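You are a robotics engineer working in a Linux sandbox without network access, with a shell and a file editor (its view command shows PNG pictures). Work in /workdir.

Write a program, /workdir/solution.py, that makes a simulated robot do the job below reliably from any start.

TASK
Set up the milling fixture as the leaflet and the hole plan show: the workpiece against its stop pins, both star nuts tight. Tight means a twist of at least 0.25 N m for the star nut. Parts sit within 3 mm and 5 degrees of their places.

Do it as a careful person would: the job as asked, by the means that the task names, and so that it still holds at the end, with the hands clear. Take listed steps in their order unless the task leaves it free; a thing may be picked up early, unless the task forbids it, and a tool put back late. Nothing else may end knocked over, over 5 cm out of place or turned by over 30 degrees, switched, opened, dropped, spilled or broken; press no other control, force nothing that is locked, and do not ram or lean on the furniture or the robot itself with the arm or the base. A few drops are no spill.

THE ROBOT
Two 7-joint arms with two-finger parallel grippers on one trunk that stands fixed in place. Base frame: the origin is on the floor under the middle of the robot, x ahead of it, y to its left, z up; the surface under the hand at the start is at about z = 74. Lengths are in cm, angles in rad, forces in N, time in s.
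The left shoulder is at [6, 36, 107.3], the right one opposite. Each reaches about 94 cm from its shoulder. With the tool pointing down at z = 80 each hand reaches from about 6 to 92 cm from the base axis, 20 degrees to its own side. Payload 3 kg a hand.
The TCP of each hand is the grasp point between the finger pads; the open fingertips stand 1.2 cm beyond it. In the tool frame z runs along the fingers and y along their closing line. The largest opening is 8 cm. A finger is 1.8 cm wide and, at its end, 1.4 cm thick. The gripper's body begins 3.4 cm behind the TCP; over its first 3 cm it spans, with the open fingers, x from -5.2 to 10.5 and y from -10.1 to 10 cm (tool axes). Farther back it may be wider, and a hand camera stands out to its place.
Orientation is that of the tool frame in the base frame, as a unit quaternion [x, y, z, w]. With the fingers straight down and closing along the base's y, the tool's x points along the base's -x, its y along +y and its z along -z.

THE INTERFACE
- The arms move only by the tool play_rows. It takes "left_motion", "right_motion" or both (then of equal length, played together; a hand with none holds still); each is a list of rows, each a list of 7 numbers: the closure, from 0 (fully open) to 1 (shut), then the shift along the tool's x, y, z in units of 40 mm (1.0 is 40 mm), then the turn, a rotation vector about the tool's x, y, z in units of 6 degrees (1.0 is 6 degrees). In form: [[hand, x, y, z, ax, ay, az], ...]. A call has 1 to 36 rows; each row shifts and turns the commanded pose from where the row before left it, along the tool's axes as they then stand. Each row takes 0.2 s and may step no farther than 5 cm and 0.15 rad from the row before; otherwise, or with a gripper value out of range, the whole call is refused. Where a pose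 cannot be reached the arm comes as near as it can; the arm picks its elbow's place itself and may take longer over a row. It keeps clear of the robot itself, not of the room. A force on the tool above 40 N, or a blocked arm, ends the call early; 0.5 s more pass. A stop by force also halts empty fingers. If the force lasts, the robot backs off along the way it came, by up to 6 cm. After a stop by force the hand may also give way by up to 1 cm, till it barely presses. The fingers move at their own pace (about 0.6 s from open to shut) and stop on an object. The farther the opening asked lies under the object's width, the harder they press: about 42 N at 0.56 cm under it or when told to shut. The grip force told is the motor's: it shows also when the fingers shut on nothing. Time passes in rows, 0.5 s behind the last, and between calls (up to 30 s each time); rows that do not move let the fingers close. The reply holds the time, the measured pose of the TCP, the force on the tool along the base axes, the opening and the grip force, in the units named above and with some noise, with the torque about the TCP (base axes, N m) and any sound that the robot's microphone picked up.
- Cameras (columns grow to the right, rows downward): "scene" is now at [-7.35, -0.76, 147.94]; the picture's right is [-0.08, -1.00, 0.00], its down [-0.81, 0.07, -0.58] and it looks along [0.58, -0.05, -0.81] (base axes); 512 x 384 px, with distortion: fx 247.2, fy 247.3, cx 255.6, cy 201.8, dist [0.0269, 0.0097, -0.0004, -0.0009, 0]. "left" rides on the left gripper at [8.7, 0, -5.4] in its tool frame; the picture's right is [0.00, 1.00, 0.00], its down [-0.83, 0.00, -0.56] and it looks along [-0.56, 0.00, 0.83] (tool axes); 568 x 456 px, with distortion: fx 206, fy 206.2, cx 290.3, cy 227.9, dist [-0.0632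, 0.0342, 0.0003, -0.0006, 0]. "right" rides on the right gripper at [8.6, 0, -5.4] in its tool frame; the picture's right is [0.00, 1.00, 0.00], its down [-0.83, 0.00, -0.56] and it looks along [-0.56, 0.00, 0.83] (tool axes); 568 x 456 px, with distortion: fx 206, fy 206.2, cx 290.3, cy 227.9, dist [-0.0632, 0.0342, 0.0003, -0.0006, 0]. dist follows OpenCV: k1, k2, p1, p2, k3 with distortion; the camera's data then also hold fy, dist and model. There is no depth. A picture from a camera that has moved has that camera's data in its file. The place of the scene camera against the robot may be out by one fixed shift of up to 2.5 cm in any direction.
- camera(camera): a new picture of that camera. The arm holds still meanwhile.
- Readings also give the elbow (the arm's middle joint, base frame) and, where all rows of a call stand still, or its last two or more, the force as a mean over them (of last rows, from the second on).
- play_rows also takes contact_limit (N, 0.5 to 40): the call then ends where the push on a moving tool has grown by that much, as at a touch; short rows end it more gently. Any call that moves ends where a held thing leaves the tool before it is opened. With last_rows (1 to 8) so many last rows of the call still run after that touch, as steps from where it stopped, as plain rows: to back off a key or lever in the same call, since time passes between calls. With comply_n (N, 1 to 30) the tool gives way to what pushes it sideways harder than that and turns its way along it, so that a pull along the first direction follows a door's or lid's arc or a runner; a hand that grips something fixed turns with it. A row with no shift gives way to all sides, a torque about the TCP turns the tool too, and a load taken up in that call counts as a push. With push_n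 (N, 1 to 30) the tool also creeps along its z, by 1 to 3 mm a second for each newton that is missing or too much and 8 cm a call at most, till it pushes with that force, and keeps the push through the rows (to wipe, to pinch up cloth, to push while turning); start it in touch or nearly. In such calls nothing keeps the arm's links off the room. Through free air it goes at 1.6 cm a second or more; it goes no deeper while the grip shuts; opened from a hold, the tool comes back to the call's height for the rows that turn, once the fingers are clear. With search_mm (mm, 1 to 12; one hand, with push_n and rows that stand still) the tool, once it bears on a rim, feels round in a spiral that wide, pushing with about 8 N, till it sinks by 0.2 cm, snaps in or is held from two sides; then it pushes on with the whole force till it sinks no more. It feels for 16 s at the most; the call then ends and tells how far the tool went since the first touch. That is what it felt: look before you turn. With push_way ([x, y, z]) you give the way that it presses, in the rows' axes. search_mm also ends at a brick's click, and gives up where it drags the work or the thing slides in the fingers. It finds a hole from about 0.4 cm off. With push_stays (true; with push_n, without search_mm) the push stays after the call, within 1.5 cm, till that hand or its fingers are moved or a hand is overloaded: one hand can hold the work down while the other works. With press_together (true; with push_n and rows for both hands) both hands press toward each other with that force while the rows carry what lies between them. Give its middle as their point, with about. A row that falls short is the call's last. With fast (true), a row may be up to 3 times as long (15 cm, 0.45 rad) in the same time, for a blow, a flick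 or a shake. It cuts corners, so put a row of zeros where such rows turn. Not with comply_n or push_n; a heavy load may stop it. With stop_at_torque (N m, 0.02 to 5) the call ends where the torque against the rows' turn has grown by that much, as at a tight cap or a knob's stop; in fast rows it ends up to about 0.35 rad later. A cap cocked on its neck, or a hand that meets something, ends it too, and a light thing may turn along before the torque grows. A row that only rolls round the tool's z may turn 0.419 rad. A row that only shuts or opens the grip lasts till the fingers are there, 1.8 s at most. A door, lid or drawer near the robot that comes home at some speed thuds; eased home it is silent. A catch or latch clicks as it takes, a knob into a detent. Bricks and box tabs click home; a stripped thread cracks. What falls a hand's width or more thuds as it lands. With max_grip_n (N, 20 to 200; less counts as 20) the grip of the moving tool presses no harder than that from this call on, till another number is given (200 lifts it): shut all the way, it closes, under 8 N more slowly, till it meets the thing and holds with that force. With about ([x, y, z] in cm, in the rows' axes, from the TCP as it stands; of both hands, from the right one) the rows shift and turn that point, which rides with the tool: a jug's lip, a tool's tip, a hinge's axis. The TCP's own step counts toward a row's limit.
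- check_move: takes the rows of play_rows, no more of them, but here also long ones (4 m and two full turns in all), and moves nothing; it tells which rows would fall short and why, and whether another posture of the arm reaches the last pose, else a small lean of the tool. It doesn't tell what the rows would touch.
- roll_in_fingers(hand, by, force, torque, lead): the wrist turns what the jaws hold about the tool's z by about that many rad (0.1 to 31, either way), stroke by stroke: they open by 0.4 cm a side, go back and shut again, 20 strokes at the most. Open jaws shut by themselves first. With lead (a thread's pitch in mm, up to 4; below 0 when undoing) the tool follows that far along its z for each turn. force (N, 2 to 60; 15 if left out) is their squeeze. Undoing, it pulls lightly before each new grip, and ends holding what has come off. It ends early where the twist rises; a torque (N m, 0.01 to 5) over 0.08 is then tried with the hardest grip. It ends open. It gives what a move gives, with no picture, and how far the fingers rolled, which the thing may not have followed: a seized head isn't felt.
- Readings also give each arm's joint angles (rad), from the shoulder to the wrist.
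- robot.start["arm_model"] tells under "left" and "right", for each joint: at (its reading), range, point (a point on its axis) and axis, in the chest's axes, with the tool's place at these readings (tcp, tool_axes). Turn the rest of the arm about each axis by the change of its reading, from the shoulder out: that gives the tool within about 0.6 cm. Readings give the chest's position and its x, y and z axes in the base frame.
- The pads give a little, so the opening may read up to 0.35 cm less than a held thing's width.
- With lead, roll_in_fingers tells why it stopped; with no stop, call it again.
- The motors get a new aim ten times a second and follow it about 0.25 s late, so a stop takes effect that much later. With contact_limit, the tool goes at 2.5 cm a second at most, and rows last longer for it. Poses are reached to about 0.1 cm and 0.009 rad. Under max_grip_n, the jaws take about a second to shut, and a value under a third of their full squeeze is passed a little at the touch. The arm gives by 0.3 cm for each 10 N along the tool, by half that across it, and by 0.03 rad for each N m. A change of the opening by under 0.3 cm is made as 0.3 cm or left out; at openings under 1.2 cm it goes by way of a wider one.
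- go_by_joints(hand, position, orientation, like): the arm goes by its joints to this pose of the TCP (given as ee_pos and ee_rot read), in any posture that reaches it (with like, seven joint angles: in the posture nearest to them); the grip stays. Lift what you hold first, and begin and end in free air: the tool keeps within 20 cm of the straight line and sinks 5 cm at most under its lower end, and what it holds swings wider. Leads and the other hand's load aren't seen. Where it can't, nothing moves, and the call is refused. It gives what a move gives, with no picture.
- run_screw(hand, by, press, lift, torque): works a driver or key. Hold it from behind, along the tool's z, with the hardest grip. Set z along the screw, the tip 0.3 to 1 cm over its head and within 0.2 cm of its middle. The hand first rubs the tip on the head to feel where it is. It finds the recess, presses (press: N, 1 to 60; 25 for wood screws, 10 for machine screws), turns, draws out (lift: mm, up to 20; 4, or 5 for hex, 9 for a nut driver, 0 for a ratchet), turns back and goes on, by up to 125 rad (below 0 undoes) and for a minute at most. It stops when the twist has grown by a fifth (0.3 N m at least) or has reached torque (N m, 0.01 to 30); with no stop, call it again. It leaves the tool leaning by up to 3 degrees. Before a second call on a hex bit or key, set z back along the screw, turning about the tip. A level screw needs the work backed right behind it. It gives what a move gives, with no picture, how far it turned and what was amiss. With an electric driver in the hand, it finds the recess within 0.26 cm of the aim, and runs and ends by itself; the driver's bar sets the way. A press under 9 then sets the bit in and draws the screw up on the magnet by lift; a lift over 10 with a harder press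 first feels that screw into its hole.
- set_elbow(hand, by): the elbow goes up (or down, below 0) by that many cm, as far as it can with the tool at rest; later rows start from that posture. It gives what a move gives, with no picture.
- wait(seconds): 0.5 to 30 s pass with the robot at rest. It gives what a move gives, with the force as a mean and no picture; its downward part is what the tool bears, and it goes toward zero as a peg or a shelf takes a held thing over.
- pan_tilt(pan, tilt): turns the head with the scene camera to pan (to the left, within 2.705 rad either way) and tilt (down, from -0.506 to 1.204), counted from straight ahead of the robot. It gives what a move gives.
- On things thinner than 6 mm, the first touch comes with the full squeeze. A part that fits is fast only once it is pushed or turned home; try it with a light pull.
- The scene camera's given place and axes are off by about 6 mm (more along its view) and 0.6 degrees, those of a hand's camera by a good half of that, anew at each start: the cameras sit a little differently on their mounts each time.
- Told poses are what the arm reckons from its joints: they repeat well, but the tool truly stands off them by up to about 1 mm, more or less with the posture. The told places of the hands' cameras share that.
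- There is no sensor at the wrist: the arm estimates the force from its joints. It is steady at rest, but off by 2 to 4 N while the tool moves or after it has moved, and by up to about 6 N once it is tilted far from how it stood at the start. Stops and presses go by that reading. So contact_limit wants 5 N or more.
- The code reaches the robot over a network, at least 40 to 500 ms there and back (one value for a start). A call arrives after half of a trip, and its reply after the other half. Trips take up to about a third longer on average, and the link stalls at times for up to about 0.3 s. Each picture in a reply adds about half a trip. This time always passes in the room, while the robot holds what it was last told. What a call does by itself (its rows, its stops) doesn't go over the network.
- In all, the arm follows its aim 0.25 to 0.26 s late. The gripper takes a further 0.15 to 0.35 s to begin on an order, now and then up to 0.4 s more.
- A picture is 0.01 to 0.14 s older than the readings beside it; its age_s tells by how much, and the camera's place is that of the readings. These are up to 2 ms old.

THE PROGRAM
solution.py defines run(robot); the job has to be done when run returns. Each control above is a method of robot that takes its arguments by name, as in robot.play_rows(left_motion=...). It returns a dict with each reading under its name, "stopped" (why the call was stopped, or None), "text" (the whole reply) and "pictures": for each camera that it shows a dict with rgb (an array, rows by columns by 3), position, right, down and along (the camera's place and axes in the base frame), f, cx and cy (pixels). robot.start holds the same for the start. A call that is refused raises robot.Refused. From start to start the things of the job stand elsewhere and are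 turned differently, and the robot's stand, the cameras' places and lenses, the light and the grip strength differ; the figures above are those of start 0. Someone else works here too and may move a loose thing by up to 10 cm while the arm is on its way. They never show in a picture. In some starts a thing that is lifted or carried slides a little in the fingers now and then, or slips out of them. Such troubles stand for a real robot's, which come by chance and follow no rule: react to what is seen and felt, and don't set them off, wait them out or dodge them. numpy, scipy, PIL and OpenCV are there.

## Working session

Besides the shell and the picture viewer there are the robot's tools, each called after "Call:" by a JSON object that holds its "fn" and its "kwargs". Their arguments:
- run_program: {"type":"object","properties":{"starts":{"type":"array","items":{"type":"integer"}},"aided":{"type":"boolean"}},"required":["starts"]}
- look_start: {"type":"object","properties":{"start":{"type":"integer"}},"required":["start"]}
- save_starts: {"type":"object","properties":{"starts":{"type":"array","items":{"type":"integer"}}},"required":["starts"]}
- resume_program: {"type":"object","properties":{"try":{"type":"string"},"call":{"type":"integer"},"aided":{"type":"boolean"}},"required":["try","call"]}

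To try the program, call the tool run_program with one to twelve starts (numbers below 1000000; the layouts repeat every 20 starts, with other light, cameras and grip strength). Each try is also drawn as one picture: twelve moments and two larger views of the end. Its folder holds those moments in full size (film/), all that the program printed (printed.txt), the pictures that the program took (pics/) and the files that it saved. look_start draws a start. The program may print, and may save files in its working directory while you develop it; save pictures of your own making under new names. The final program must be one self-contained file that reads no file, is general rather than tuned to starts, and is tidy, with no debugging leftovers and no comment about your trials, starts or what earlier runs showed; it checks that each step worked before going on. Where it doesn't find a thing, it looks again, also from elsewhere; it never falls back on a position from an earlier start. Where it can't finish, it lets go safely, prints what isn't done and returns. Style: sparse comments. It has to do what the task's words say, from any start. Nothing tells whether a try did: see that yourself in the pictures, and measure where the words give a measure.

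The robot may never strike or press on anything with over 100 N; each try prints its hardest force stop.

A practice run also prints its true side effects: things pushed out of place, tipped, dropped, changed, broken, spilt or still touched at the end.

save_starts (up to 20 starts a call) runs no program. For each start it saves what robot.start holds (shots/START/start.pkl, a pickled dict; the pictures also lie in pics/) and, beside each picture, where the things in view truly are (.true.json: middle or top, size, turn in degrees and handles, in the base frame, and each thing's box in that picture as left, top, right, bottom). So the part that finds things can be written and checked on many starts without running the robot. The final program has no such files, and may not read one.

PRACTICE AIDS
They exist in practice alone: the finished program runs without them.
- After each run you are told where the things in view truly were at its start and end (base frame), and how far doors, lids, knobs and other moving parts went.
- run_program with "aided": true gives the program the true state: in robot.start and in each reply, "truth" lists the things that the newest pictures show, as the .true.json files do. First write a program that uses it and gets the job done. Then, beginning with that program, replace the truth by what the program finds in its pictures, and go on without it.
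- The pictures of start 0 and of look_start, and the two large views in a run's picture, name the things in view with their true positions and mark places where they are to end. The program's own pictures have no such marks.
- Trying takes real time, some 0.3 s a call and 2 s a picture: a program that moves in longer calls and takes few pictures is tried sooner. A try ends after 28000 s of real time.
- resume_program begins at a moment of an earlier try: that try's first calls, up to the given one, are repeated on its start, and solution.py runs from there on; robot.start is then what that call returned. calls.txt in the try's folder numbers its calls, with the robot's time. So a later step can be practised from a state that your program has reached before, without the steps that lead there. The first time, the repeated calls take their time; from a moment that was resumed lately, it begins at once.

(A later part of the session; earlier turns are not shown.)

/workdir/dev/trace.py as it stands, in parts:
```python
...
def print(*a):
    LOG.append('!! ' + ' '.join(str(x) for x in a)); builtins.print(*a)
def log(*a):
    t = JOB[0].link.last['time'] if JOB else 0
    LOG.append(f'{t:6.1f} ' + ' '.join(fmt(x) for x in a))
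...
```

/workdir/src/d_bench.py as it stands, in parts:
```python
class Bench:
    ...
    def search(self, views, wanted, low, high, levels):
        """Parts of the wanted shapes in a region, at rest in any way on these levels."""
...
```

Call:
{"fn": "run_program", "kwargs": {"starts": [21,24,26,29,30,34,36,39]}}

```text
start 21: the program ran to its end; ended at 1148 s after 449 calls; force stops 0; side effects: none; picture: runs/015_start21/film.png
truly, at the start (base frame, cm): rest pad middle [30.8, 24.7, 75.3], turned -5.0 degrees; rest pad middle [30.4, -7.7, 75.3], turned 69.0 degrees; rest pad middle [32.4, 17.2, 75.3], turned 108.0 degrees; stop pin middle [40.7, 36.3, 75.9], turned -9.0 degrees; stop pin middle [37.6, 15.1, 76.4], turned 54.0 degrees; stop pin middle [46.3, 17.0, 76.4], turned -90.0 degrees; heel post middle [50.1, 34.4, 76.3], turned -121.0 degrees; heel post middle [35.3, 10.5, 76.3], turned 98.0 degrees; datum ball middle [25.8, -0.9, 76.5], turned -175.0 degrees; tool setter middle [52.2, 14.9, 76.7], turned -152.0 degrees; aluminium workpiece middle [35.3, -38.1, 75.7], turned -179.0 degrees; strap clamp middle [27.1, -22.6, 74.6], turned 27.0 degrees; thick washer middle [51.6, -38.3, 74.4], turned 69.0 degrees; strap clamp middle [33.3, -58.4, 74.6], turned -81.0 degrees; thick washer middle [29.4, -47.4, 74.4], turned 104.0 degrees; star nut middle [37.7, -45.9, 75.1], turned -8.0 degrees
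truly, at the end (base frame, cm): rest pad middle [42.5, -15.0, 76.0], turned 24.0 degrees; stop pin middle [48.5, -21.0, 76.7], turned 9.0 degrees; stop pin middle [42.5, -6.0, 76.6], turned 135.0 degrees; heel post middle [45.5, -27.0, 77.0], turned 152.0 degrees; heel post middle [45.5, -3.0, 77.0], turned 98.0 degrees; datum ball middle [51.5, -3.0, 77.2], turned 35.0 degrees; tool setter middle [39.5, -24.0, 77.4], turned -63.0 degrees; aluminium workpiece middle [44.7, -14.9, 79.1], turned -90.0 degrees; strap clamp middle [45.5, -24.3, 79.8], turned -90.0 degrees; thick washer middle [45.5, -6.0, 80.8], turned 71.0 degrees; strap clamp middle [45.4, -5.8, 79.8], turned 91.0 degrees; thick washer middle [45.5, -24.1, 80.8], turned 104.0 degrees; star nut middle [45.5, -24.0, 82.3], turned 30.0 degrees; star nut middle [45.5, -6.0, 82.3], turned 117.0 degrees
the workpiece slipped out; trying again

start 24: the program ran to its end; ended at 1201 s after 498 calls; force stops 0; side effects: none; picture: runs/015_start24/film.png
truly, at the start (base frame, cm): rest pad middle [28.7, 20.4, 75.3], turned -177.0 degrees; rest pad middle [56.0, 33.3, 75.3], turned -147.0 degrees; rest pad middle [33.9, 45.6, 75.3], turned 115.0 degrees; stop pin middle [26.6, 30.5, 75.9], turned 151.0 degrees; stop pin middle [40.7, 22.2, 76.4], turned -90.0 degrees; stop pin middle [55.1, 28.3, 75.9], turned -38.0 degrees; heel post middle [45.0, 43.1, 76.3], turned 101.0 degrees; heel post middle [53.1, 17.7, 76.3], turned -6.0 degrees; datum ball middle [31.7, 13.3, 76.5], turned -170.0 degrees; tool setter middle [30.8, 4.5, 76.7], turned 159.0 degrees; aluminium workpiece middle [33.1, -37.4, 75.7], turned -87.0 degrees; strap clamp middle [32.6, -21.8, 74.6], turned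 -77.0 degrees; thick washer middle [54.9, -47.2, 74.4], turned 73.0 degrees; strap clamp middle [44.3, -34.5, 74.6], turned 92.0 degrees; thick washer middle [25.8, -23.9, 74.4], turned 94.0 degrees; star nut middle [55.2, -30.5, 75.1], turned 74.0 degrees
truly, at the end (base frame, cm): rest pad middle [45.5, -11.0, 76.0], turned -87.0 degrees; rest pad middle [42.5, -5.0, 76.0], turned -136.0 degrees; stop pin middle [48.5, -11.0, 76.6], turned -27.0 degrees; stop pin middle [42.5, 4.0, 76.7], turned -63.0 degrees; heel post middle [45.5, -17.0, 77.0], turned 101.0 degrees; datum ball middle [51.5, 7.0, 77.2], turned 159.0 degrees; tool setter middle [39.5, -14.0, 77.4], turned -50.0 degrees; aluminium workpiece middle [44.7, -4.9, 79.1], turned -90.0 degrees; strap clamp middle [45.5, -14.3, 79.8], turned -92.0 degrees; thick washer middle [45.5, 3.9, 80.8], turned 73.0 degrees; strap clamp middle [45.6, 4.3, 79.8], turned 90.0 degrees; thick washer middle [45.6, -13.9, 80.8], turned 92.0 degrees; star nut middle [45.5, 4.0, 82.3], turned 102.0 degrees; star nut middle [45.5, -14.0, 82.3], turned 86.0 degrees
the hand met something on its way down; trying again
the hand met something on its way down; trying again
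the stop pin slipped out; trying again
the washer slipped out; trying again
the datum ball is not where it was; trying again

start 26: the program ran to its end; ended at 17 s after 12 calls; force stops 0; side effects: none; picture: runs/015_start26/film.png
truly, at the start (base frame, cm): rest pad middle [73.1, 32.9, 75.3], turned 51.0 degrees; rest pad middle [75.4, 37.5, 75.3], turned 108.0 degrees; rest pad middle [70.6, 9.2, 75.3], turned 162.0 degrees; stop pin middle [53.1, 36.1, 75.9], turned -151.0 degrees; stop pin middle [55.1, 16.4, 75.9], turned -37.0 degrees; stop pin middle [66.3, 22.0, 76.4], turned -90.0 degrees; heel post middle [49.4, -4.1, 76.3], turned 175.0 degrees; heel post middle [49.8, 25.5, 76.3], turned -27.0 degrees; datum ball middle [47.8, 7.1, 76.5], turned -146.0 degrees; tool setter middle [48.1, 35.3, 76.7], turned 20.0 degrees; aluminium workpiece middle [51.8, -50.2, 75.7], turned 144.0 degrees; strap clamp middle [50.8, -27.3, 74.6], turned 61.0 degrees; thick washer middle [56.4, -38.1, 74.4], turned -72.0 degrees; strap clamp middle [67.2, -30.7, 74.6], turned -36.0 degrees; thick washer middle [70.3, -55.0, 74.4], turned 153.0 degrees; star nut middle [67.1, -38.5, 75.1], turned 1.0 degrees
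truly, at the end (base frame, cm): rest pad middle [73.1, 32.9, 75.3], turned 51.0 degrees; rest pad middle [75.4, 37.5, 75.3], turned 108.0 degrees; rest pad middle [70.6, 9.2, 75.3], turned 162.0 degrees; stop pin middle [53.1, 36.1, 75.9], turned -151.0 degrees; stop pin middle [55.1, 16.4, 75.9], turned -37.0 degrees; stop pin middle [66.3, 22.0, 76.4], turned -90.0 degrees; heel post middle [49.4, -4.1, 76.3], turned 175.0 degrees; heel post middle [49.8, 25.5, 76.3], turned -27.0 degrees; datum ball middle [47.8, 7.1, 76.5], turned -146.0 degrees; tool setter middle [48.1, 35.3, 76.7], turned 20.0 degrees; aluminium workpiece middle [51.8, -50.2, 75.7], turned 144.0 degrees; strap clamp middle [50.8, -27.3, 74.6], turned 61.0 degrees; thick washer middle [56.4, -38.1, 74.4], turned -72.0 degrees; strap clamp middle [67.2, -30.7, 74.6], turned -36.0 degrees; thick washer middle [70.3, -55.0, 74.4], turned 153.0 degrees; star nut middle [67.1, -38.5, 75.1], turned 1.0 degrees
Stopped: the grid plate was not found. Not done: rest pad C3, rest pad B5, rest pad C7, stop pin B2, stop pin D3, stop pin D7, workpiece C5, heel post C1, heel post C9, strap clamp C2, strap clamp C8, washer C2, washer C8, star nut C2, star nut C8, tool setter A8, datum ball E1

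start 29: the program ran to its end; ended at 1204 s after 460 calls; force stops 1, the hardest at 40 N; side effects: none; picture: runs/015_start29/film.png
truly, at the start (base frame, cm): rest pad middle [44.7, 37.3, 75.3], turned 177.0 degrees; rest pad middle [67.7, 16.8, 75.3], turned -76.0 degrees; rest pad middle [65.9, 42.7, 75.3], turned -146.0 degrees; stop pin middle [40.0, 26.8, 75.9], turned 90.0 degrees; stop pin middle [53.0, 16.8, 76.4], turned -95.0 degrees; stop pin middle [58.9, 21.1, 76.4], turned -95.0 degrees; heel post middle [50.2, 21.7, 76.6], turned 160.0 degrees; heel post middle [45.4, 25.9, 76.3], turned -126.0 degrees; datum ball middle [66.1, 22.1, 76.5], turned 27.0 degrees; tool setter middle [37.5, 8.7, 76.7], turned 162.0 degrees; aluminium workpiece middle [41.4, -49.2, 75.7], turned 111.0 degrees; strap clamp middle [40.0, -28.8, 74.6], turned 50.0 degrees; thick washer middle [50.2, -29.0, 74.4], turned -86.0 degrees; strap clamp middle [54.8, -51.2, 74.6], turned 104.0 degrees; thick washer middle [50.0, -35.3, 74.4], turned 6.0 degrees; star nut middle [67.6, -43.0, 75.1], turned -157.0 degrees
truly, at the end (base frame, cm): rest pad middle [52.5, -10.0, 76.0], turned 177.0 degrees; rest pad middle [55.5, -15.9, 76.0], turned -16.0 degrees; stop pin middle [58.5, -16.0, 76.7], turned 135.0 degrees; stop pin middle [58.5, -4.0, 76.6], turned -99.0 degrees; stop pin middle [52.5, -0.9, 76.7], turned -124.0 degrees; heel post middle [55.5, -22.0, 77.0], turned -103.0 degrees; heel post middle [55.5, 2.0, 77.0], turned -140.0 degrees; datum ball middle [61.5, 2.0, 77.2], turned -167.0 degrees; tool setter middle [49.5, -19.0, 77.4], turned -48.0 degrees; aluminium workpiece middle [54.7, -9.9, 79.1], turned -90.0 degrees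; strap clamp middle [55.4, -19.3, 79.8], turned -90.0 degrees; thick washer middle [55.5, -19.0, 80.8], turned -85.0 degrees; strap clamp middle [55.5, -0.7, 79.8], turned 89.0 degrees; thick washer middle [55.5, -1.1, 80.8], turned 31.0 degrees; star nut middle [55.5, -1.0, 82.3], turned -146.0 degrees; star nut middle [55.5, -19.0, 82.3], turned 32.0 degrees
the heel post is not where it was; trying again
the star nut is not where it was; trying again

start 30: the program ran to its end; ended at 691 s after 333 calls; force stops 1, the hardest at 40 N; side effects: none; picture: runs/015_start30/film.png
truly, at the start (base frame, cm): rest pad middle [28.7, 14.8, 75.3], turned 105.0 degrees; rest pad middle [27.2, -4.4, 75.3], turned 173.0 degrees; rest pad middle [27.4, 9.3, 75.3], turned 146.0 degrees; stop pin middle [52.8, 31.4, 75.9], turned 143.0 degrees; stop pin middle [40.7, 12.2, 76.4], turned -90.0 degrees; stop pin middle [54.1, 13.4, 75.9], turned -66.0 degrees; heel post middle [51.8, 22.2, 76.3], turned -86.0 degrees; heel post middle [28.0, 1.2, 76.3], turned 177.0 degrees; datum ball middle [52.1, 9.2, 76.5], turned -169.0 degrees; tool setter middle [32.7, -6.5, 76.7], turned -180.0 degrees; aluminium workpiece middle [35.6, -48.1, 75.7], turned 98.0 degrees; strap clamp middle [52.1, -43.1, 74.6], turned -148.0 degrees; thick washer middle [29.1, -13.8, 74.4], turned 47.0 degrees; strap clamp middle [29.2, -23.3, 74.6], turned -134.0 degrees; thick washer middle [37.4, -34.0, 74.4], turned 5.0 degrees; star nut middle [54.9, -57.1, 75.1], turned -113.0 degrees
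truly, at the end (base frame, cm): rest pad middle [42.5, -15.0, 76.0], turned 105.0 degrees; rest pad middle [45.5, -21.0, 76.0], turned 173.0 degrees; rest pad middle [45.5, -9.0, 76.0], turned 41.0 degrees; stop pin middle [48.5, -9.0, 76.6], turned 128.0 degrees; stop pin middle [40.7, 12.2, 76.4], turned -90.0 degrees; stop pin middle [42.5, -6.0, 76.6], turned -156.0 degrees; heel post middle [51.8, 22.2, 76.3], turned -86.0 degrees; heel post middle [28.0, 1.2, 76.3], turned 177.0 degrees; datum ball middle [52.1, 9.2, 76.5], turned -169.0 degrees; tool setter middle [32.7, -6.5, 76.7], turned -180.0 degrees; aluminium workpiece middle [35.6, -48.1, 75.7], turned 98.0 degrees; strap clamp middle [52.1, -43.1, 74.6], turned -148.0 degrees; thick washer middle [29.1, -13.8, 74.4], turned 47.0 degrees; strap clamp middle [29.2, -23.3, 74.6], turned -134.0 degrees; thick washer middle [37.4, -34.0, 74.4], turned 5.0 degrees; star nut middle [54.9, -57.1, 75.1], turned -113.0 degrees
the stop pin is not where it was; trying again
the left arm did not get through; trying again
the stop pin is not where it was; trying again
the stop pin is not where it was; trying again
the stop pin is not where it was; trying again
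   self.recover(max(self.arms, key=lambda a: (a.held is not None, not a.parked)), goal)
    ~~~~~~~~~~~~^^^^^^^^^^^^^^^^^^^^^^^^^^^^^^^^^^^^^^^^^^^^^^^^^^^^^^^^^^^^^^^^^^^^^^^^
  File "solution.py", line 1429, in recover
    self.hunt(arm, place)
    ~~~~~~~~~^^^^^^^^^^^^
  File "solution.py", line 1501, in g
    r = f(self, *a, **k)
  File "solution.py", line 1178, in hunt
    self.survey()
    ~~~~~~~~~~~^^
  File "solution.py", line 1542, in __survey
    if NS[0] > 3: raise SystemError('too many surveys')
                  ^^^^^^^^^^^^^^^^^^^^^^^^^^^^^^^^^^^^^
SystemError: too many surveys

start 34: the program ran to its end; ended at 801 s after 452 calls; force stops 0; side effects: none; picture: runs/015_start34/film.png
truly, at the start (base frame, cm): rest pad middle [77.6, 12.8, 75.3], turned 175.0 degrees; rest pad middle [79.6, 35.8, 75.3], turned -95.0 degrees; rest pad middle [56.7, -9.7, 75.3], turned -97.0 degrees; stop pin middle [65.7, 21.8, 76.4], turned -90.0 degrees; stop pin middle [65.7, 12.2, 76.4], turned -90.0 degrees; stop pin middle [76.0, 19.1, 75.9], turned 108.0 degrees; heel post middle [53.0, 28.3, 76.3], turned -60.0 degrees; heel post middle [53.5, 11.4, 76.3], turned 82.0 degrees; datum ball middle [76.4, 6.4, 76.5], turned -21.0 degrees; tool setter middle [57.4, 22.0, 76.7], turned 161.0 degrees; aluminium workpiece middle [62.4, -50.1, 75.7], turned -97.0 degrees; strap clamp middle [61.4, -37.7, 74.6], turned -4.0 degrees; thick washer middle [55.2, -55.2, 74.4], turned 129.0 degrees; strap clamp middle [80.4, -57.2, 74.6], turned 80.0 degrees; thick washer middle [80.0, -46.8, 74.4], turned 22.0 degrees; star nut middle [72.9, -48.0, 75.1], turned -11.0 degrees
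truly, at the end (base frame, cm): rest pad middle [70.6, -21.7, 76.9], turned 139.0 degrees; rest pad middle [67.5, -15.0, 76.0], turned -153.0 degrees; rest pad middle [70.5, -9.0, 76.1], turned -158.0 degrees; stop pin middle [73.6, -9.0, 76.7], turned -9.0 degrees; stop pin middle [67.5, -5.9, 76.7], turned -153.0 degrees; stop pin middle [73.6, -20.9, 76.7], turned 117.0 degrees; heel post middle [53.0, 28.3, 76.3], turned -60.0 degrees; heel post middle [53.5, 11.4, 76.3], turned 82.0 degrees; datum ball middle [76.4, 6.4, 76.5], turned -21.0 degrees; tool setter middle [57.4, 22.0, 76.7], turned 161.0 degrees; aluminium workpiece middle [69.6, -14.8, 79.4], turned -90.0 degrees; strap clamp middle [61.4, -37.7, 74.6], turned -4.0 degrees; thick washer middle [55.2, -55.2, 74.4], turned 129.0 degrees; strap clamp middle [80.4, -57.2, 74.6], turned 80.0 degrees; thick washer middle [80.0, -46.8, 74.4], turned 22.0 degrees; star nut middle [72.9, -48.0, 75.1], turned -11.0 degrees
the workpiece is not seen in its place; trying again
the workpiece is not seen in its place; trying again
the workpiece is not seen in its place; trying again
the workpiece is not seen in its place; trying again
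the workpiece is not seen in its place; trying again
the workpiece is not seen in its place; trying again
the workpiece is not seen in its place; trying again
Stopped: the workpiece could not be put in. Not done: workpiece C5, heel post C1, heel post C9, strap clamp C2, strap clamp C8, washer C2, washer C8, star nut C2, star nut C8, tool setter A8, datum ball E1

start 36: the program ran to its end; ended at 891 s after 422 calls; force stops 0; side effects: none; picture: runs/015_start36/film.png
truly, at the start (base frame, cm): rest pad middle [40.1, 11.1, 75.3], turned -71.0 degrees; rest pad middle [36.4, 15.0, 75.3], turned 130.0 degrees; rest pad middle [42.6, -19.1, 75.3], turned -113.0 degrees; stop pin middle [42.0, 22.8, 75.9], turned 65.0 degrees; stop pin middle [44.3, 14.1, 75.9], turned 98.0 degrees; stop pin middle [65.2, 26.8, 75.9], turned -87.0 degrees; heel post middle [61.3, 17.2, 76.3], turned -90.0 degrees; heel post middle [64.6, 11.3, 76.3], turned -101.0 degrees; datum ball middle [62.1, 22.2, 76.5], turned -144.0 degrees; tool setter middle [41.7, -1.8, 76.7], turned -84.0 degrees; aluminium workpiece middle [44.3, -38.5, 75.7], turned 147.0 degrees; strap clamp middle [50.0, -52.2, 74.6], turned 180.0 degrees; thick washer middle [39.1, -7.1, 74.4], turned -143.0 degrees; strap clamp middle [71.5, -62.1, 74.6], turned -33.0 degrees; thick washer middle [65.8, -29.2, 74.4], turned -134.0 degrees; star nut middle [61.9, -45.0, 75.1], turned -130.0 degrees
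truly, at the end (base frame, cm): rest pad middle [52.5, -10.0, 76.0], turned -11.0 degrees; rest pad middle [55.5, -16.0, 76.0], turned -53.0 degrees; stop pin middle [58.5, -4.0, 76.6], turned 49.0 degrees; stop pin middle [52.5, -1.0, 76.6], turned 64.0 degrees; stop pin middle [58.5, -16.0, 76.7], turned -85.0 degrees; heel post middle [55.5, -22.0, 77.0], turned -90.0 degrees; heel post middle [55.5, 2.0, 77.0], turned -147.0 degrees; datum ball middle [61.5, 2.0, 77.2], turned 21.0 degrees; tool setter middle [49.5, -19.0, 77.4], turned 66.0 degrees; aluminium workpiece middle [54.7, -9.9, 79.1], turned -90.0 degrees; strap clamp middle [55.5, -19.2, 79.8], turned -91.0 degrees; thick washer middle [55.5, -19.0, 80.8], turned -148.0 degrees; strap clamp middle [55.6, -0.8, 79.8], turned 89.0 degrees; thick washer middle [55.5, -1.0, 80.8], turned -134.0 degrees; star nut middle [55.5, -1.0, 82.3], turned -106.0 degrees; star nut middle [55.5, -19.0, 82.3], turned -76.0 degrees

start 39: the program ran to its end; ended at 966 s after 426 calls; force stops 0; side effects: none; picture: runs/015_start39/film.png
truly, at the start (base frame, cm): rest pad middle [33.3, -7.6, 75.3], turned -71.0 degrees; rest pad middle [27.4, -7.8, 75.3], turned 44.0 degrees; rest pad middle [30.3, 1.7, 75.3], turned 53.0 degrees; stop pin middle [37.3, 34.2, 75.9], turned -179.0 degrees; stop pin middle [41.1, 10.5, 76.4], turned -96.0 degrees; stop pin middle [55.3, 23.5, 75.9], turned -21.0 degrees; heel post middle [34.7, 16.2, 76.3], turned -148.0 degrees; heel post middle [48.5, 31.4, 76.3], turned 24.0 degrees; datum ball middle [32.0, 25.5, 76.5], turned -99.0 degrees; tool setter middle [25.8, -21.4, 76.7], turned 46.0 degrees; aluminium workpiece middle [33.7, -51.6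, 75.7], turned 87.0 degrees; strap clamp middle [56.0, -54.6, 74.6], turned 18.0 degrees; thick washer middle [58.6, -15.7, 74.4], turned 23.0 degrees; thick washer middle [32.3, -24.9, 74.4], turned 84.0 degrees; star nut middle [44.6, -51.7, 75.1], turned 80.0 degrees; star nut middle [42.5, -63.8, 75.1], turned -10.0 degrees
truly, at the end (base frame, cm): rest pad middle [42.5, -15.0, 76.0], turned -27.0 degrees; rest pad middle [45.5, -21.0, 76.0], turned 58.0 degrees; rest pad middle [45.5, -9.0, 76.0], turned -7.0 degrees; stop pin middle [48.5, -21.0, 76.6], turned -170.0 degrees; stop pin middle [42.5, -6.0, 76.7], turned -153.0 degrees; stop pin middle [48.5, -9.0, 76.6], turned -45.0 degrees; heel post middle [45.5, -3.0, 77.0], turned -149.0 degrees; heel post middle [45.5, -27.0, 77.0], turned 39.0 degrees; datum ball middle [51.5, -3.0, 77.2], turned -159.0 degrees; tool setter middle [39.5, -24.0, 77.4], turned -104.0 degrees; aluminium workpiece middle [44.7, -14.9, 79.1], turned 90.0 degrees; strap clamp middle [45.5, -5.6, 79.8], turned 89.0 degrees; thick washer middle [45.6, -6.0, 80.8], turned 9.0 degrees; strap clamp middle [45.5, -24.3, 79.8], turned -90.0 degrees; thick washer middle [45.6, -24.0, 80.8], turned 86.0 degrees; star nut middle [45.5, -6.0, 82.3], turned 111.0 degrees
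```

```bash
cd /workdir; cat > why <<'EOF'
#!/bin/sh
# why run pattern before after [nth]
grep -v '^          ' /workdir/runs/$1/log.txt | grep -v 'drift #' | sed 's/stopped in row \([0-9]*\) ([a-z]* hand): the force on the tool changed.*/TOUCH r\1/; s/stops so far[^N]*N//; s/play_rows//; s/  */ /g' | uniq | grep -m${5:-1} -B${3:-6} -A${4:-3} -e "$2" | cut -c1-${W:-230}
EOF
chmod +x why; echo 29; ./why 015_start29 'tool passed' 8 6; echo 24;  ./why 015_start24 'met something' 3 2 2; echo 30; ./why 015_start30 'not where' 3 26; echo 34; ./why 015_start34 'install <rest pad .70..* -2' 0 30
```

```text
29
 711.6 track (#111 #112) <star nut [67.44 -42.99 74.00] t0 h23 s0.57 e0.85r>
 714.5 shut_on R(y83 l0) 3.38 <star nut [0.01 -0.00 2.33] t180 h-180 s0.00 e0.00> <star nut [-0.15 0.09 2.40] t179 h-180 s0.00 e0.58>
 714.5 > run_down right <star nut [55.37 -1.03 81.17] t0 h75 s0.00 e0.00>
 714.5 > lower right <star nut [55.37 -1.03 82.17] t0 h75 s0.00 e0.00> 0.00 True
 721.1 slide #114 [0.16 0.05 0.22] -2.29 0.73 SLID [0.16 0.00 0.22] -2.29 0.73
 723.8 slide #115 [-0.03 0.02 -0.03] 0.04 0.80
 728.8 right {contact_limit:7.00} (55.39 -0.69 84.69) (1.00 2.10 -0.90) w 3.38 TOUCH r4
 728.8 lower <star nut [55.37 -0.90 82.20] t0 h75 s0.00 e0.00> R(y75 l2) q (0.40 0.52 0.23 1.98 -0.22 0.70 -0.53)
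 732.6 roll_in_fingers right {by:25.00 torque:0.45 lead:1.25} (55.46 -0.96 84.64) (0.30 -3.30 -1.20) w 3.43 the force on the tool passed its limit at 40 N (the readings fingers rolled:0.192 strokes:1
 804.0 roll_in_fingers right {by:25.00 torque:0.45 lead:1.25} (55.45 -0.99 84.48) (0.40 1.30 0.00) w 5.30 fingers rolled:18.5 strokes:7
 872.2 roll_in_fingers right {by:25.00 torque:0.45 lead:1.25} (55.53 -0.96 84.27) (-1.80 0.50 0.40) w 5.20 fingers rolled:15.708 strokes:6
 900.5 roll_in_fingers right {by:25.00 torque:0.45 lead:1.25} (55.48 -0.98 84.16) (0.30 0.30 -0.30) w 5.20 the twist at the wrist rose to the torque asked for fingers rolled:2.356 strokes:3
 902.1 right {} (55.48 -0.98 84.16) (0.20 0.30 -0.50) w 6.00 
 903.5 right {} (55.44 -0.96 90.18) (0.50 1.20 1.00) w 6.00 
 905.2 right {} (55.43 -0.96 90.18) (0.40 1.80 0.50) w 8.01 
24
 121.2 > pick left <rest pad [56.07 33.30 74.05] t0 h-2 s0.62 e0.75r> grip([0.00 0.00 2.95] c0.00 True) <rest pad [56.07 33.30 74.05] t0 h-90 s0.00 e0.00> 2.76
 126.7 track (#24) <rest pad [56.05 33.26 74.05] t0 h-2 s0.70 e0.81r>
 130.6 left {contact_limit:7.00} (55.97 33.26 80.41) (0.40 1.80 -0.40) w 3.64 TOUCH r4
!! the hand met something on its way down; trying again
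 132.1 > hunt left [55.99 33.25 80.35]
 149.6 update (#25 #26 #27 #28) True 
 149.6 > pick left <rest pad [56.05 33.31 74.05] t0 h1 s0.85 e0.88r> grip([0.00 0.00 2.95] c0.00 True) <rest pad [56.05 33.31 74.05] t0 h-90 s0.00 e0.00> 2.78
 156.3 track (#29) <rest pad [56.06 33.28 74.05] t0 h1 s0.67 e0.79r>
 160.6 left {contact_limit:7.00} (56.01 33.30 79.41) (-1.30 1.50 0.70) w 3.69 TOUCH r6
!! the hand met something on its way down; trying again
 161.8 > hunt left [56.03 33.29 79.35]
 179.3 update (#30 #31 #32 #33) True 
30
 290.1 > install <stop pin [48.38 -20.95 74.73] t0 h-90 s0.00 e0.00>
 290.1 > pick left <stop pin [61.90 17.86 75.38] t87 h80 s0.35 e0.44> grip([-0.30 0.00 0.85] c-0.07 False) <stop pin [61.90 17.86 75.38] t87 h-167 s0.00 e0.00> 1.80
 295.2 track (#48) None
!! the stop pin is not where it was; trying again
 296.9 > hunt left [61.64 18.12 84.25]
 302.4 left {} (62.23 21.83 89.25) (1.00 -1.20 2.10) w 7.96 stopped in row 23 (left hand): the force on the tool passed 
!! the left arm did not get through; trying again
 303.6 left {} (62.24 21.83 89.24) (1.20 -1.10 1.80) w 7.96 
 303.6 > hunt left [62.24 21.89 89.19]
 305.2 left {} (63.95 25.79 89.31) (0.50 -2.70 2.20) w 7.96 
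 309.5 left {} (54.69 21.02 87.30) (1.60 -3.10 1.10) w 7.96 
 312.6 left {} (62.03 22.11 89.94) (-0.10 -1.30 0.00) w 7.96 
 316.8 left {} (58.85 18.16 89.22) (1.20 -2.00 -1.20) w 7.96 
 316.8 update (#49 #50 #51 #52) False 
 316.8 > survey
 324.8 left {} (34.53 -12.08 91.29) (1.70 -1.10 1.50) w 7.96 
 327.8 left {} (56.49 -11.94 91.27) (0.60 -2.00 -0.20) w 7.96 
 330.3 left {} (57.47 0.98 91.24) (1.50 -2.70 0.10) w 7.96 
 333.1 left {} (34.50 0.91 91.27) (0.50 -1.40 0.40) w 7.96 
 335.7 left {} (34.43 13.97 91.25) (1.60 -2.90 0.50) w 7.96 
 338.5 left {} (56.51 14.04 91.19) (1.50 -1.20 1.00) w 7.96 
 341.1 left {} (57.45 27.03 91.21) (1.90 -3.20 0.90) w 7.96 
 344.1 left {} (34.50 27.00 91.24) (1.80 -2.10 0.20) w 7.96 
 346.6 left {} (34.47 40.04 91.26) (1.50 -3.30 0.60) w 7.96 
 349.4 left {} (57.54 40.01 91.18) (0.80 -2.50 0.40) w 7.96 
 351.1 left {} (57.49 40.00 91.93) (1.80 -2.40 -0.60) w 7.96 
 354.2 left {} (29.97 63.88 98.38) (1.80 -1.20 0.30) w 7.96 
 357.8 right {} (34.37 -17.83 91.18) (0.00 -1.10 0.00) w 7.96 
 360.7 right {} (56.46 -17.83 91.06) (0.50 -1.10 -1.10) w 7.96 
 363.2 right {} (57.46 -30.85 91.07) (1.00 1.00 -1.10) w 7.96 
34
 162.2 > install <rest pad [70.40 -20.97 74.75] t0 h-90 s0.00 e0.00>
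 162.2 > pick right <rest pad [77.46 12.80 74.07] t0 h3 s0.68 e0.81r> grip([-1.89 0.00 2.64] c0.62 True) <rest pad [77.46 12.80 74.07] t0 h-150 s0.00 e0.00> 0.65
 176.2 track (#30) <rest pad [77.45 12.82 74.07] t0 h3 s0.68 e0.71r>
 185.4 track (#30 #31) <rest pad [77.46 12.81 74.07] t0 h3 s0.74 e0.77r>
 187.1 shut_on R(y-150 l36) 1.67 <rest pad [-1.90 -0.00 2.66] t144 h-180 s0.00 e0.00> <rest pad [-1.92 -0.04 2.67] t145 h-180 s0.00 e0.57>
 187.1 > lower right <rest pad [70.40 -20.97 74.75] t0 h105 s0.00 e0.00> 1.50 True
 192.7 slide #33 [-0.08 0.08 0.08] -0.57 0.33
 197.0 slide #34 [0.01 0.08 0.07] 1.74 0.41 SLID [-0.68 0.00 0.35] -18.55 0.55
 202.3 right {contact_limit:7.00} (70.24 -20.82 79.36) (0.00 0.80 1.40) w 1.67 TOUCH r7
 219.6 right {push_n:8.00 search_mm:3.50 push_way:(-0.81 -0.00 0.59)} (69.98 -21.23 78.93) (4.30 0.60 8.10) w 1.67 the right tool went since the first touch:[-0.28, -0.45, -0.43]
 219.6 lower <rest pad [70.09 -21.43 75.06] t1 h106 s0.00 e0.00> R(y106 l53) q (1.14 1.17 -0.87 1.64 -0.13 0.86 -1.19)
 224.0 at_goal True <rest pad [70.27 -20.82 74.75] t0 h-90 s0.35 e0.46> [-0.13 0.14 -0.00]
 224.0 > install <stop pin [67.40 -5.97 74.75] t0 h-90 s0.00 e0.00>
 224.0 > pick right <stop pin [65.57 12.23 74.56] t0 h-0 s0.74 e0.75r> grip([0.71 0.00 3.48] c0.20 True) <stop pin [65.57 12.23 74.56] t0 h60 s0.00 e0.00> 2.46
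 228.8 track (#36) <stop pin [65.60 12.30 74.56] t0 h1 s0.54 e0.57r>
 235.6 track (#36 #37) <stop pin [65.61 12.31 74.60] t0 h4 s0.62 e0.65r>
 237.5 shut_on R(y60 l11) 2.01 <stop pin [0.55 -0.00 3.38] t169 h-180 s0.00 e0.00> <stop pin [0.36 0.05 3.42] t169 h-180 s0.00 e0.53>
 238.9 > lower right <stop pin [67.40 -5.97 74.75] t0 h0 s0.00 e0.00> 1.50 True
 242.5 slide #39 [0.13 0.00 0.03] 0.57 0.70
 246.6 slide #40 [0.17 -0.02 0.03] 0.72 0.67
 254.2 right {contact_limit:7.00} (67.41 -5.96 78.12) (1.00 0.50 0.70) w 2.01 stopped in row 11 (right hand): the force on the tool change
 254.2 lower <stop pin [67.57 -5.96 74.80] t0 h0 s0.00 e0.00> R(y0 l11) q (1.11 0.96 -0.69 1.73 0.84 0.58 -0.02)
 258.3 at_goal True <stop pin [67.41 -5.94 74.75] t0 h-88 s0.60 e0.63> [0.01 0.03 0.00]
 258.3 > install <stop pin [73.40 -8.97 74.75] t0 h-90 s0.00 e0.00>
 258.3 > pick right <stop pin [65.58 21.84 74.55] t0 h-2 s0.77 e0.77r> grip([-1.06 0.00 4.15] c0.35 True) <stop pin [65.58 21.84 74.55] t0 h-135 s0.00 e0.00> 3.00
 266.2 track (#42) <stop pin [65.55 21.90 74.55] t0 h-2 s0.65 e0.68r>
 271.9 track (#42 #43) <stop pin [65.54 21.87 74.56] t0 h-3 s0.58 e0.60r>
 273.7 shut_on R(y-135 l14) 2.01 <stop pin [-1.06 0.00 4.13] t166 h-180 s0.00 e0.00> <stop pin [-1.35 -0.08 4.15] t163 h-180 s0.00 e0.46>
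 275.1 > lower right <stop pin [73.40 -8.97 74.75] t0 h-60 s0.00 e0.00> 1.50 True
 285.6 slide #45 [0.01 -0.01 0.18] 5.52 0.56 SLID [0.01 0.00 0.18] 5.52 0.56
 287.9 slide #46 [0.11 -0.01 -0.07] 1.77 0.66
```

View /workdir/runs/015_start26/pics/000_scene.png

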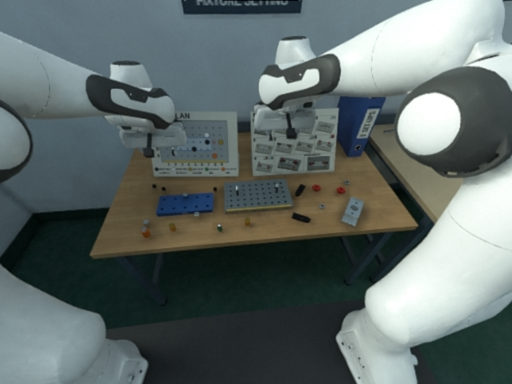

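```bash
cd /workdir && cat > dev/slides.py <<'EOF'
import re,sys,glob,numpy as np
np.set_printoptions(precision=2,suppress=True)
num=lambda s:np.array([float(x) for x in s.split()])
allr=[]
for f in sorted(sum([glob.glob(f'/workdir/runs/{a}*/log.txt') for a in sys.argv[1:]],[])):
    cur=None
    for l in open(f):
        if '> lower' in l: m=re.search(r'<([a-z ]+) \[([^\]]*)\]',l); cur=dict(n=m[1],g=num(m[2]),s=[],search=0,t=l.split()[0],slid=0)
        elif cur and ' slide #' in l:
            cur['s'].append(l.split('slide')[1].strip()); cur['slid']+='SLID' in l
        elif cur and 'search_mm' in l: cur['search']+=1
        elif cur and '  lower <' in l:
            p=num(re.search(r'\[([^\]]*)\]',l)[1]); e=p-cur['g']; allr.append(e)
            if cur['slid'] or cur['search'] or abs(e[2])>0.15: print(f.split('/')[3][4:],cur['t'],cur['n'],'search',cur['search'],'err',e,'|',' | '.join(cur['s']))
            cur=None
print(len(allr),np.median(allr,0),np.std(allr,0))
EOF
python3 dev/slides.py 014 015 | cut -c1-220
```

```text
start0 146.4 rest pad search 1 err [-0.03 -0.02  0.08] | #33 [-0.05 -0.04 0.01] 0.27 0.73 | #34 [-0.07 -0.04 0.01] 0.21 0.57 SLID [0.14 0.00 -0.16] 10.72 0.74 | #35 [-0.10 -0.00 0.10] -8.82 0.75 SLID [-0.10 0.00 0.10] -8
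start0 271.9 stop pin search 1 err [0.02 0.06 0.1 ] | #60 [0.07 0.04 0.17] -0.43 0.65 SLID [0.07 0.00 0.17] -0.43 0.65 | #61 [-0.03 -0.02 0.02] 0.12 0.63
start0 355.2 heel post search 1 err [-0.01 -0.13  0.06] | #72 [0.10 0.01 -0.05] -0.71 0.61 | #73 [0.02 0.04 0.00] -0.35 0.68
start0 425.6 strap clamp search 1 err [-0.12 -0.02 -0.01] | #84 [-0.02 -0.06 -0.07] 0.54 0.52 | #85 [-0.01 -0.12 -0.10] 0.68 0.57
start0 455.9 strap clamp search 1 err [-0.17  0.05 -0.01] | #90 [-0.03 -0.04 0.04] -0.45 0.47 | #91 [-0.01 0.01 0.00] -0.44 0.41
start0 513.6 washer search 1 err [-0.17  0.12  0.  ] | #102 [0.04 -0.05 0.00] -0.30 0.72 | #103 [0.05 -0.03 -0.00] -0.13 0.68
start3 167.6 stop pin search 1 err [ 0.31  0.05 -0.1 ] | #39 [0.00 0.00 0.02] 3.21 0.00 | #40 [0.14 -0.02 -0.20] -1.94 0.28 SLID [-0.13 0.00 0.16] -1.56 0.62
start3 355.2 strap clamp search 1 err [-0.09 -0.14  0.08] | #75 [0.18 -0.08 -0.08] 0.03 0.64 SLID [0.18 0.00 -0.08] 0.03 0.64 | #76 [0.04 -0.00 0.02] 0.26 0.71
start8 276.5 stop pin search 1 err [-0.06 -0.04 -0.12] | #59 [-0.01 -0.07 -0.06] -0.34 0.55 | #60 [-0.03 -0.06 -0.02] -0.36 0.53
start8 395.5 heel post search 0 err [ 0.08  0.16 -0.18] | #77 [-0.33 0.02 0.28] 2.15 0.53 SLID [-0.33 0.00 0.28] 2.15 0.53 | #78 [-0.02 -0.02 0.07] 0.17 0.60
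start8 426.3 strap clamp search 1 err [ 0.08 -0.16  0.  ] | #83 [-0.14 0.03 -0.09] 0.38 0.72 | #84 [-0.11 0.04 -0.05] 0.44 0.73
start8 905.1 tool setter search 0 err [ 0.01 -0.07  0.08] | #119 [-0.03 -0.06 -0.01] 3.97 0.56 SLID [-0.03 0.00 -0.01] 3.97 0.56 | #120 [-0.20 0.02 0.10] -1.23 0.23
start21 177.3 rest pad search 1 err [0.1  0.   0.17] | #33 [0.03 0.04 0.05] 0.13 0.60 | #34 [-0.08 0.03 0.09] 1.05 0.44 SLID [0.24 0.00 -0.13] 0.69 0.69
start21 217.7 stop pin search 1 err [ 0.22  0.04 -0.04] | #39 [0.11 -0.07 0.01] 0.97 0.61 | #40 [0.07 -0.04 0.00] 0.04 0.42
start21 261.1 stop pin search 0 err [0.08 0.06 0.15] | #45 [-0.02 -0.04 0.09] 0.09 0.63 | #46 [-0.04 -0.04 0.12] 0.44 0.55
start21 488.2 heel post search 1 err [ 0.05 -0.04  0.31] | #80 [-0.06 0.04 0.06] -0.15 0.87 | #81 [-0.13 0.01 0.21] 5.01 0.64 SLID [-0.13 0.00 0.21] 5.01 0.64
start21 531.8 strap clamp search 1 err [ 0.04  0.1  -0.02] | #86 [0.09 0.12 0.02] -0.48 0.60 | #87 [0.01 0.15 0.17] -0.80 0.58
start21 572.5 strap clamp search 0 err [ 0.07 -0.09 -0.02] | #92 [-0.12 -0.05 -0.15] 1.25 0.70 | #93 [-0.18 -0.04 -0.09] 0.22 0.72 SLID [-0.18 0.00 -0.09] 0.22 0.72
start21 604.1 washer search 1 err [ 0.14  0.13 -0.02] | #98 [-0.04 -0.03 0.01] 0.07 0.75 | #99 [0.01 -0.04 -0.03] 0.28 0.75
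start21 1066.9 tool setter search 1 err [ 0.03  0.09 -0.01] | #122 [-0.13 0.03 0.07] -0.45 0.73 | #123 [-0.28 0.02 0.06] -2.06 0.40
start21 1117.9 datum ball search 1 err [-0.06  0.    0.12] | #128 [0.08 -0.01 0.12] 0.08 0.56 | #129 [0.29 -0.03 0.02] 0.79 0.51 SLID [0.29 0.00 0.02] 0.79 0.51
start24 99.2 rest pad search 0 err [-0.01 -0.09 -0.03] | #21 [0.00 0.05 0.09] -7.72 0.77 SLID [0.00 0.00 0.09] -7.72 0.77 | #22 [-0.02 0.02 -0.02] 6.76 0.72 SLID [-0.02 0.00 -0.02] 6.76 0.72
start24 194.3 rest pad search 1 err [-0.05 -0.03  0.02] | #37 [-0.05 0.04 0.17] -0.14 0.69 | #38 [0.02 0.03 0.11] 4.65 0.65 SLID [0.02 0.00 0.11] 4.65 0.65
start24 259.7 stop pin search 0 err [ 0.02 -0.07  0.09] | #49 [-0.11 0.03 0.24] 4.06 0.74 SLID [-0.11 0.00 0.24] 4.06 0.74 | #50 [-0.05 0.04 0.08] 1.10 0.62
start24 373.6 stop pin search 0 err [ 0.   -0.01  0.11] | #68 [0.15 0.04 0.05] -0.53 0.64 | #69 [0.06 0.04 0.08] -0.92 0.47 SLID [0.31 0.00 -0.07] -0.33 0.58
start24 505.6 heel post search 1 err [-0.09  0.12  0.06] | #86 [0.05 0.01 -0.01] -0.47 0.80 | #87 [-0.06 0.02 0.01] 3.96 0.59 SLID [0.19 0.00 -0.14] -0.33 0.61
start24 598.0 strap clamp search 1 err [-0.19 -0.02 -0.01] | #98 [-0.05 -0.02 -0.01] -0.08 0.76 | #99 [-0.04 -0.02 -0.04] -0.20 0.77
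start24 729.8 star nut search 0 err [ 0.04  0.03 -0.15] | #123 [0.00 0.01 -0.04] 0.92 0.77 | #124 [0.02 0.01 -0.06] 0.37 0.71
start24 1120.0 tool setter search 0 err [-0.04 -0.02  0.28] | #135 [0.09 0.07 0.03] 4.44 0.74 SLID [0.09 0.00 0.03] 4.44 0.74 | #136 [-0.10 0.01 0.14] -1.45 0.38
start29 217.7 stop pin search 1 err [-0.13 -0.01  0.1 ] | #39 [-0.00 0.03 0.01] 4.15 0.75 SLID [-0.00 0.00 0.01] 4.15 0.75 | #40 [-0.02 0.01 -0.04] 0.40 0.57
start29 526.9 strap clamp search 1 err [ 0.11 -0.13  0.03] | #84 [0.17 0.07 0.14] 2.16 0.69 SLID [0.17 0.00 0.14] 2.16 0.69 | #85 [0.05 0.00 -0.14] 0.21 0.73
start29 568.5 strap clamp search 1 err [ 0.07  0.03 -0.02] | #90 [0.06 -0.13 -0.16] 1.22 0.69 | #91 [0.01 -0.13 -0.12] 0.99 0.70
start29 608.3 washer search 0 err [0.07 0.05 0.09] | #96 [0.19 -0.04 0.17] -0.35 0.76 SLID [0.19 0.00 0.17] -0.35 0.76 | #97 [0.02 0.01 0.00] -0.58 0.69
start29 714.5 star nut search 0 err [0.   0.13 0.03] | #114 [0.16 0.05 0.22] -2.29 0.73 SLID [0.16 0.00 0.22] -2.29 0.73 | #115 [-0.03 0.02 -0.03] 0.04 0.80
start29 1126.4 tool setter search 0 err [-0.01 -0.02 -0.02] | #126 [-0.24 0.03 0.04] 0.36 0.74 SLID [-0.24 0.00 0.04] 0.36 0.74 | #127 [-0.37 0.03 0.09] -2.73 0.40
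start30 232.0 stop pin search 0 err [0.   0.   0.08] | #39 [0.20 0.03 -0.05] -0.63 0.67 SLID [0.20 0.00 -0.05] -0.63 0.67 | #40 [-0.05 0.00 0.02] -0.05 0.52
start34 187.1 rest pad search 1 err [-0.31 -0.46  0.31] | #33 [-0.08 0.08 0.08] -0.57 0.33 | #34 [0.01 0.08 0.07] 1.74 0.41 SLID [-0.68 0.00 0.35] -18.55 0.55
start34 275.1 stop pin search 0 err [0.11 0.03 0.01] | #45 [0.01 -0.01 0.18] 5.52 0.56 SLID [0.01 0.00 0.18] 5.52 0.56 | #46 [0.11 -0.01 -0.07] 1.77 0.66
start34 378.9 workpiece search 0 err [-0.03  0.06  0.36] | #61 [-0.02 0.02 0.01] -0.03 0.60 | #62 [-0.06 -0.00 0.05] 0.11 0.57
start34 441.6 workpiece search 0 err [-0.01  0.04  0.3 ] | #71 [-0.03 0.03 -0.02] 0.05 0.62 | #72 [-0.00 0.05 0.02] 0.32 0.58
start34 504.1 workpiece search 0 err [-0.02  0.05  0.33] | #81 [-0.01 0.03 0.01] 0.07 0.59 | #82 [0.03 0.03 0.03] 0.09 0.59
start34 564.5 workpiece search 0 err [0.02 0.07 0.34] | #91 [-0.02 0.04 0.03] -0.13 0.59 | #92 [-0.02 0.03 0.01] 0.10 0.58
start34 624.3 workpiece search 0 err [-0.03  0.05  0.32] | #101 [-0.00 0.04 0.01] 0.19 0.57 | #102 [0.01 0.03 0.03] 0.30 0.61
start34 686.3 workpiece search 0 err [0.02 0.04 0.34] | #111 [0.05 0.03 0.04] 0.06 0.57 | #112 [0.01 0.06 0.01] 0.23 0.55
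start34 746.0 workpiece search 0 err [0.   0.06 0.33] | #121 [0.02 -0.00 0.02] 0.12 0.60 | #122 [-0.03 0.05 -0.00] 0.11 0.51
start36 86.2 rest pad search 1 err [-0.03 -0.09  0.04] | #21 [0.01 0.04 0.04] -7.30 0.78 SLID [0.01 0.00 0.04] -7.30 0.78 | #22 [-0.02 -0.01 -0.02] -0.52 0.77
start36 149.7 rest pad search 0 err [-0.06  0.06  0.  ] | #33 [-0.09 -0.05 0.13] -7.24 0.56 SLID [0.20 0.00 -0.08] -7.46 0.68 | #34 [-0.15 -0.03 0.07] 7.22 0.73 SLID [-0.15 0.00 0.07] 7.22 0.73
start36 301.0 heel post search 0 err [-0.12  0.01  0.29] | #63 [-0.21 -0.05 0.05] 4.45 0.64 SLID [-0.21 0.00 0.05] 4.45 0.64 | #64 [0.02 0.03 0.04] -0.12 0.54
start36 325.0 heel post search 0 err [-0.06 -0.04  0.25] | #69 [-0.12 -0.04 0.04] 4.29 0.70 SLID [-0.12 0.00 0.04] 4.29 0.70 | #70 [-0.01 -0.01 -0.02] -0.20 0.76
start36 354.7 strap clamp search 1 err [-0.08 -0.13  0.08] | #75 [0.19 -0.08 -0.12] 0.43 0.62 SLID [0.19 0.00 -0.12] 0.43 0.62 | #76 [0.07 -0.02 -0.02] 0.16 0.67
start36 384.9 strap clamp search 1 err [-0.2   0.22 -0.08] | #81 [0.11 -0.09 -0.04] -0.67 0.68 | #82 [0.10 -0.06 -0.02] -0.90 0.67
start36 413.0 washer search 1 err [-0.05 -0.06  0.02] | #87 [-0.00 0.00 -0.02] 0.04 0.61 | #88 [0.00 -0.01 -0.03] -0.21 0.67
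start36 440.5 washer search 1 err [-0.12 -0.01 -0.04] | #93 [0.04 -0.02 -0.06] -0.37 0.55 | #94 [-0.03 -0.02 0.02] 0.10 0.53
start36 833.4 tool setter search 0 err [0.   0.1  0.04] | #111 [0.16 0.01 0.04] 5.02 0.70 SLID [0.16 0.00 0.04] 5.02 0.70 | #112 [-0.14 -0.01 0.06] -1.68 0.35
start39 169.9 stop pin search 1 err [-0.17  0.12  0.05] | #39 [-0.09 -0.04 -0.01] -0.10 0.76 | #40 [-0.10 -0.03 -0.00] -0.28 0.59
start39 314.5 heel post search 1 err [0.04 0.14 0.03] | #63 [-0.10 -0.00 0.01] 4.24 0.78 SLID [-0.10 0.00 0.01] 4.24 0.78 | #64 [0.03 0.00 0.03] 0.41 0.63
start39 375.9 strap clamp search 0 err [ 0.03 -0.06  0.19] | #75 [0.20 0.03 -0.14] 0.80 0.65 SLID [0.20 0.00 -0.14] 0.80 0.65 | #76 [0.06 0.03 -0.01] 0.28 0.70
start39 406.6 strap clamp search 0 err [ 0.06  0.   -0.01] | #81 [0.17 -0.06 0.09] -0.27 0.71 | #82 [0.20 -0.06 0.10] 0.06 0.74 SLID [0.20 0.00 0.10] 0.06 0.74
start39 435.8 washer search 1 err [ 0.08  0.1  -0.01] | #87 [0.03 0.04 -0.04] 0.76 0.70 | #88 [0.02 0.05 -0.01] 0.10 0.68
start39 465.8 washer search 0 err [-0.07  0.06  0.1 ] | #93 [0.13 0.01 -0.07] 4.02 0.72 SLID [0.13 0.00 -0.07] 4.02 0.72 | #94 [0.00 -0.02 0.01] -1.96 0.72
start39 938.0 datum ball search 1 err [-0.08  0.07  0.  ] | #117 [0.04 0.03 0.02] -1.73 0.64 | #118 [-0.03 0.03 0.02] -0.83 0.60
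149 [0.01 0.01 0.02] [0.08 0.07 0.1 ]
```

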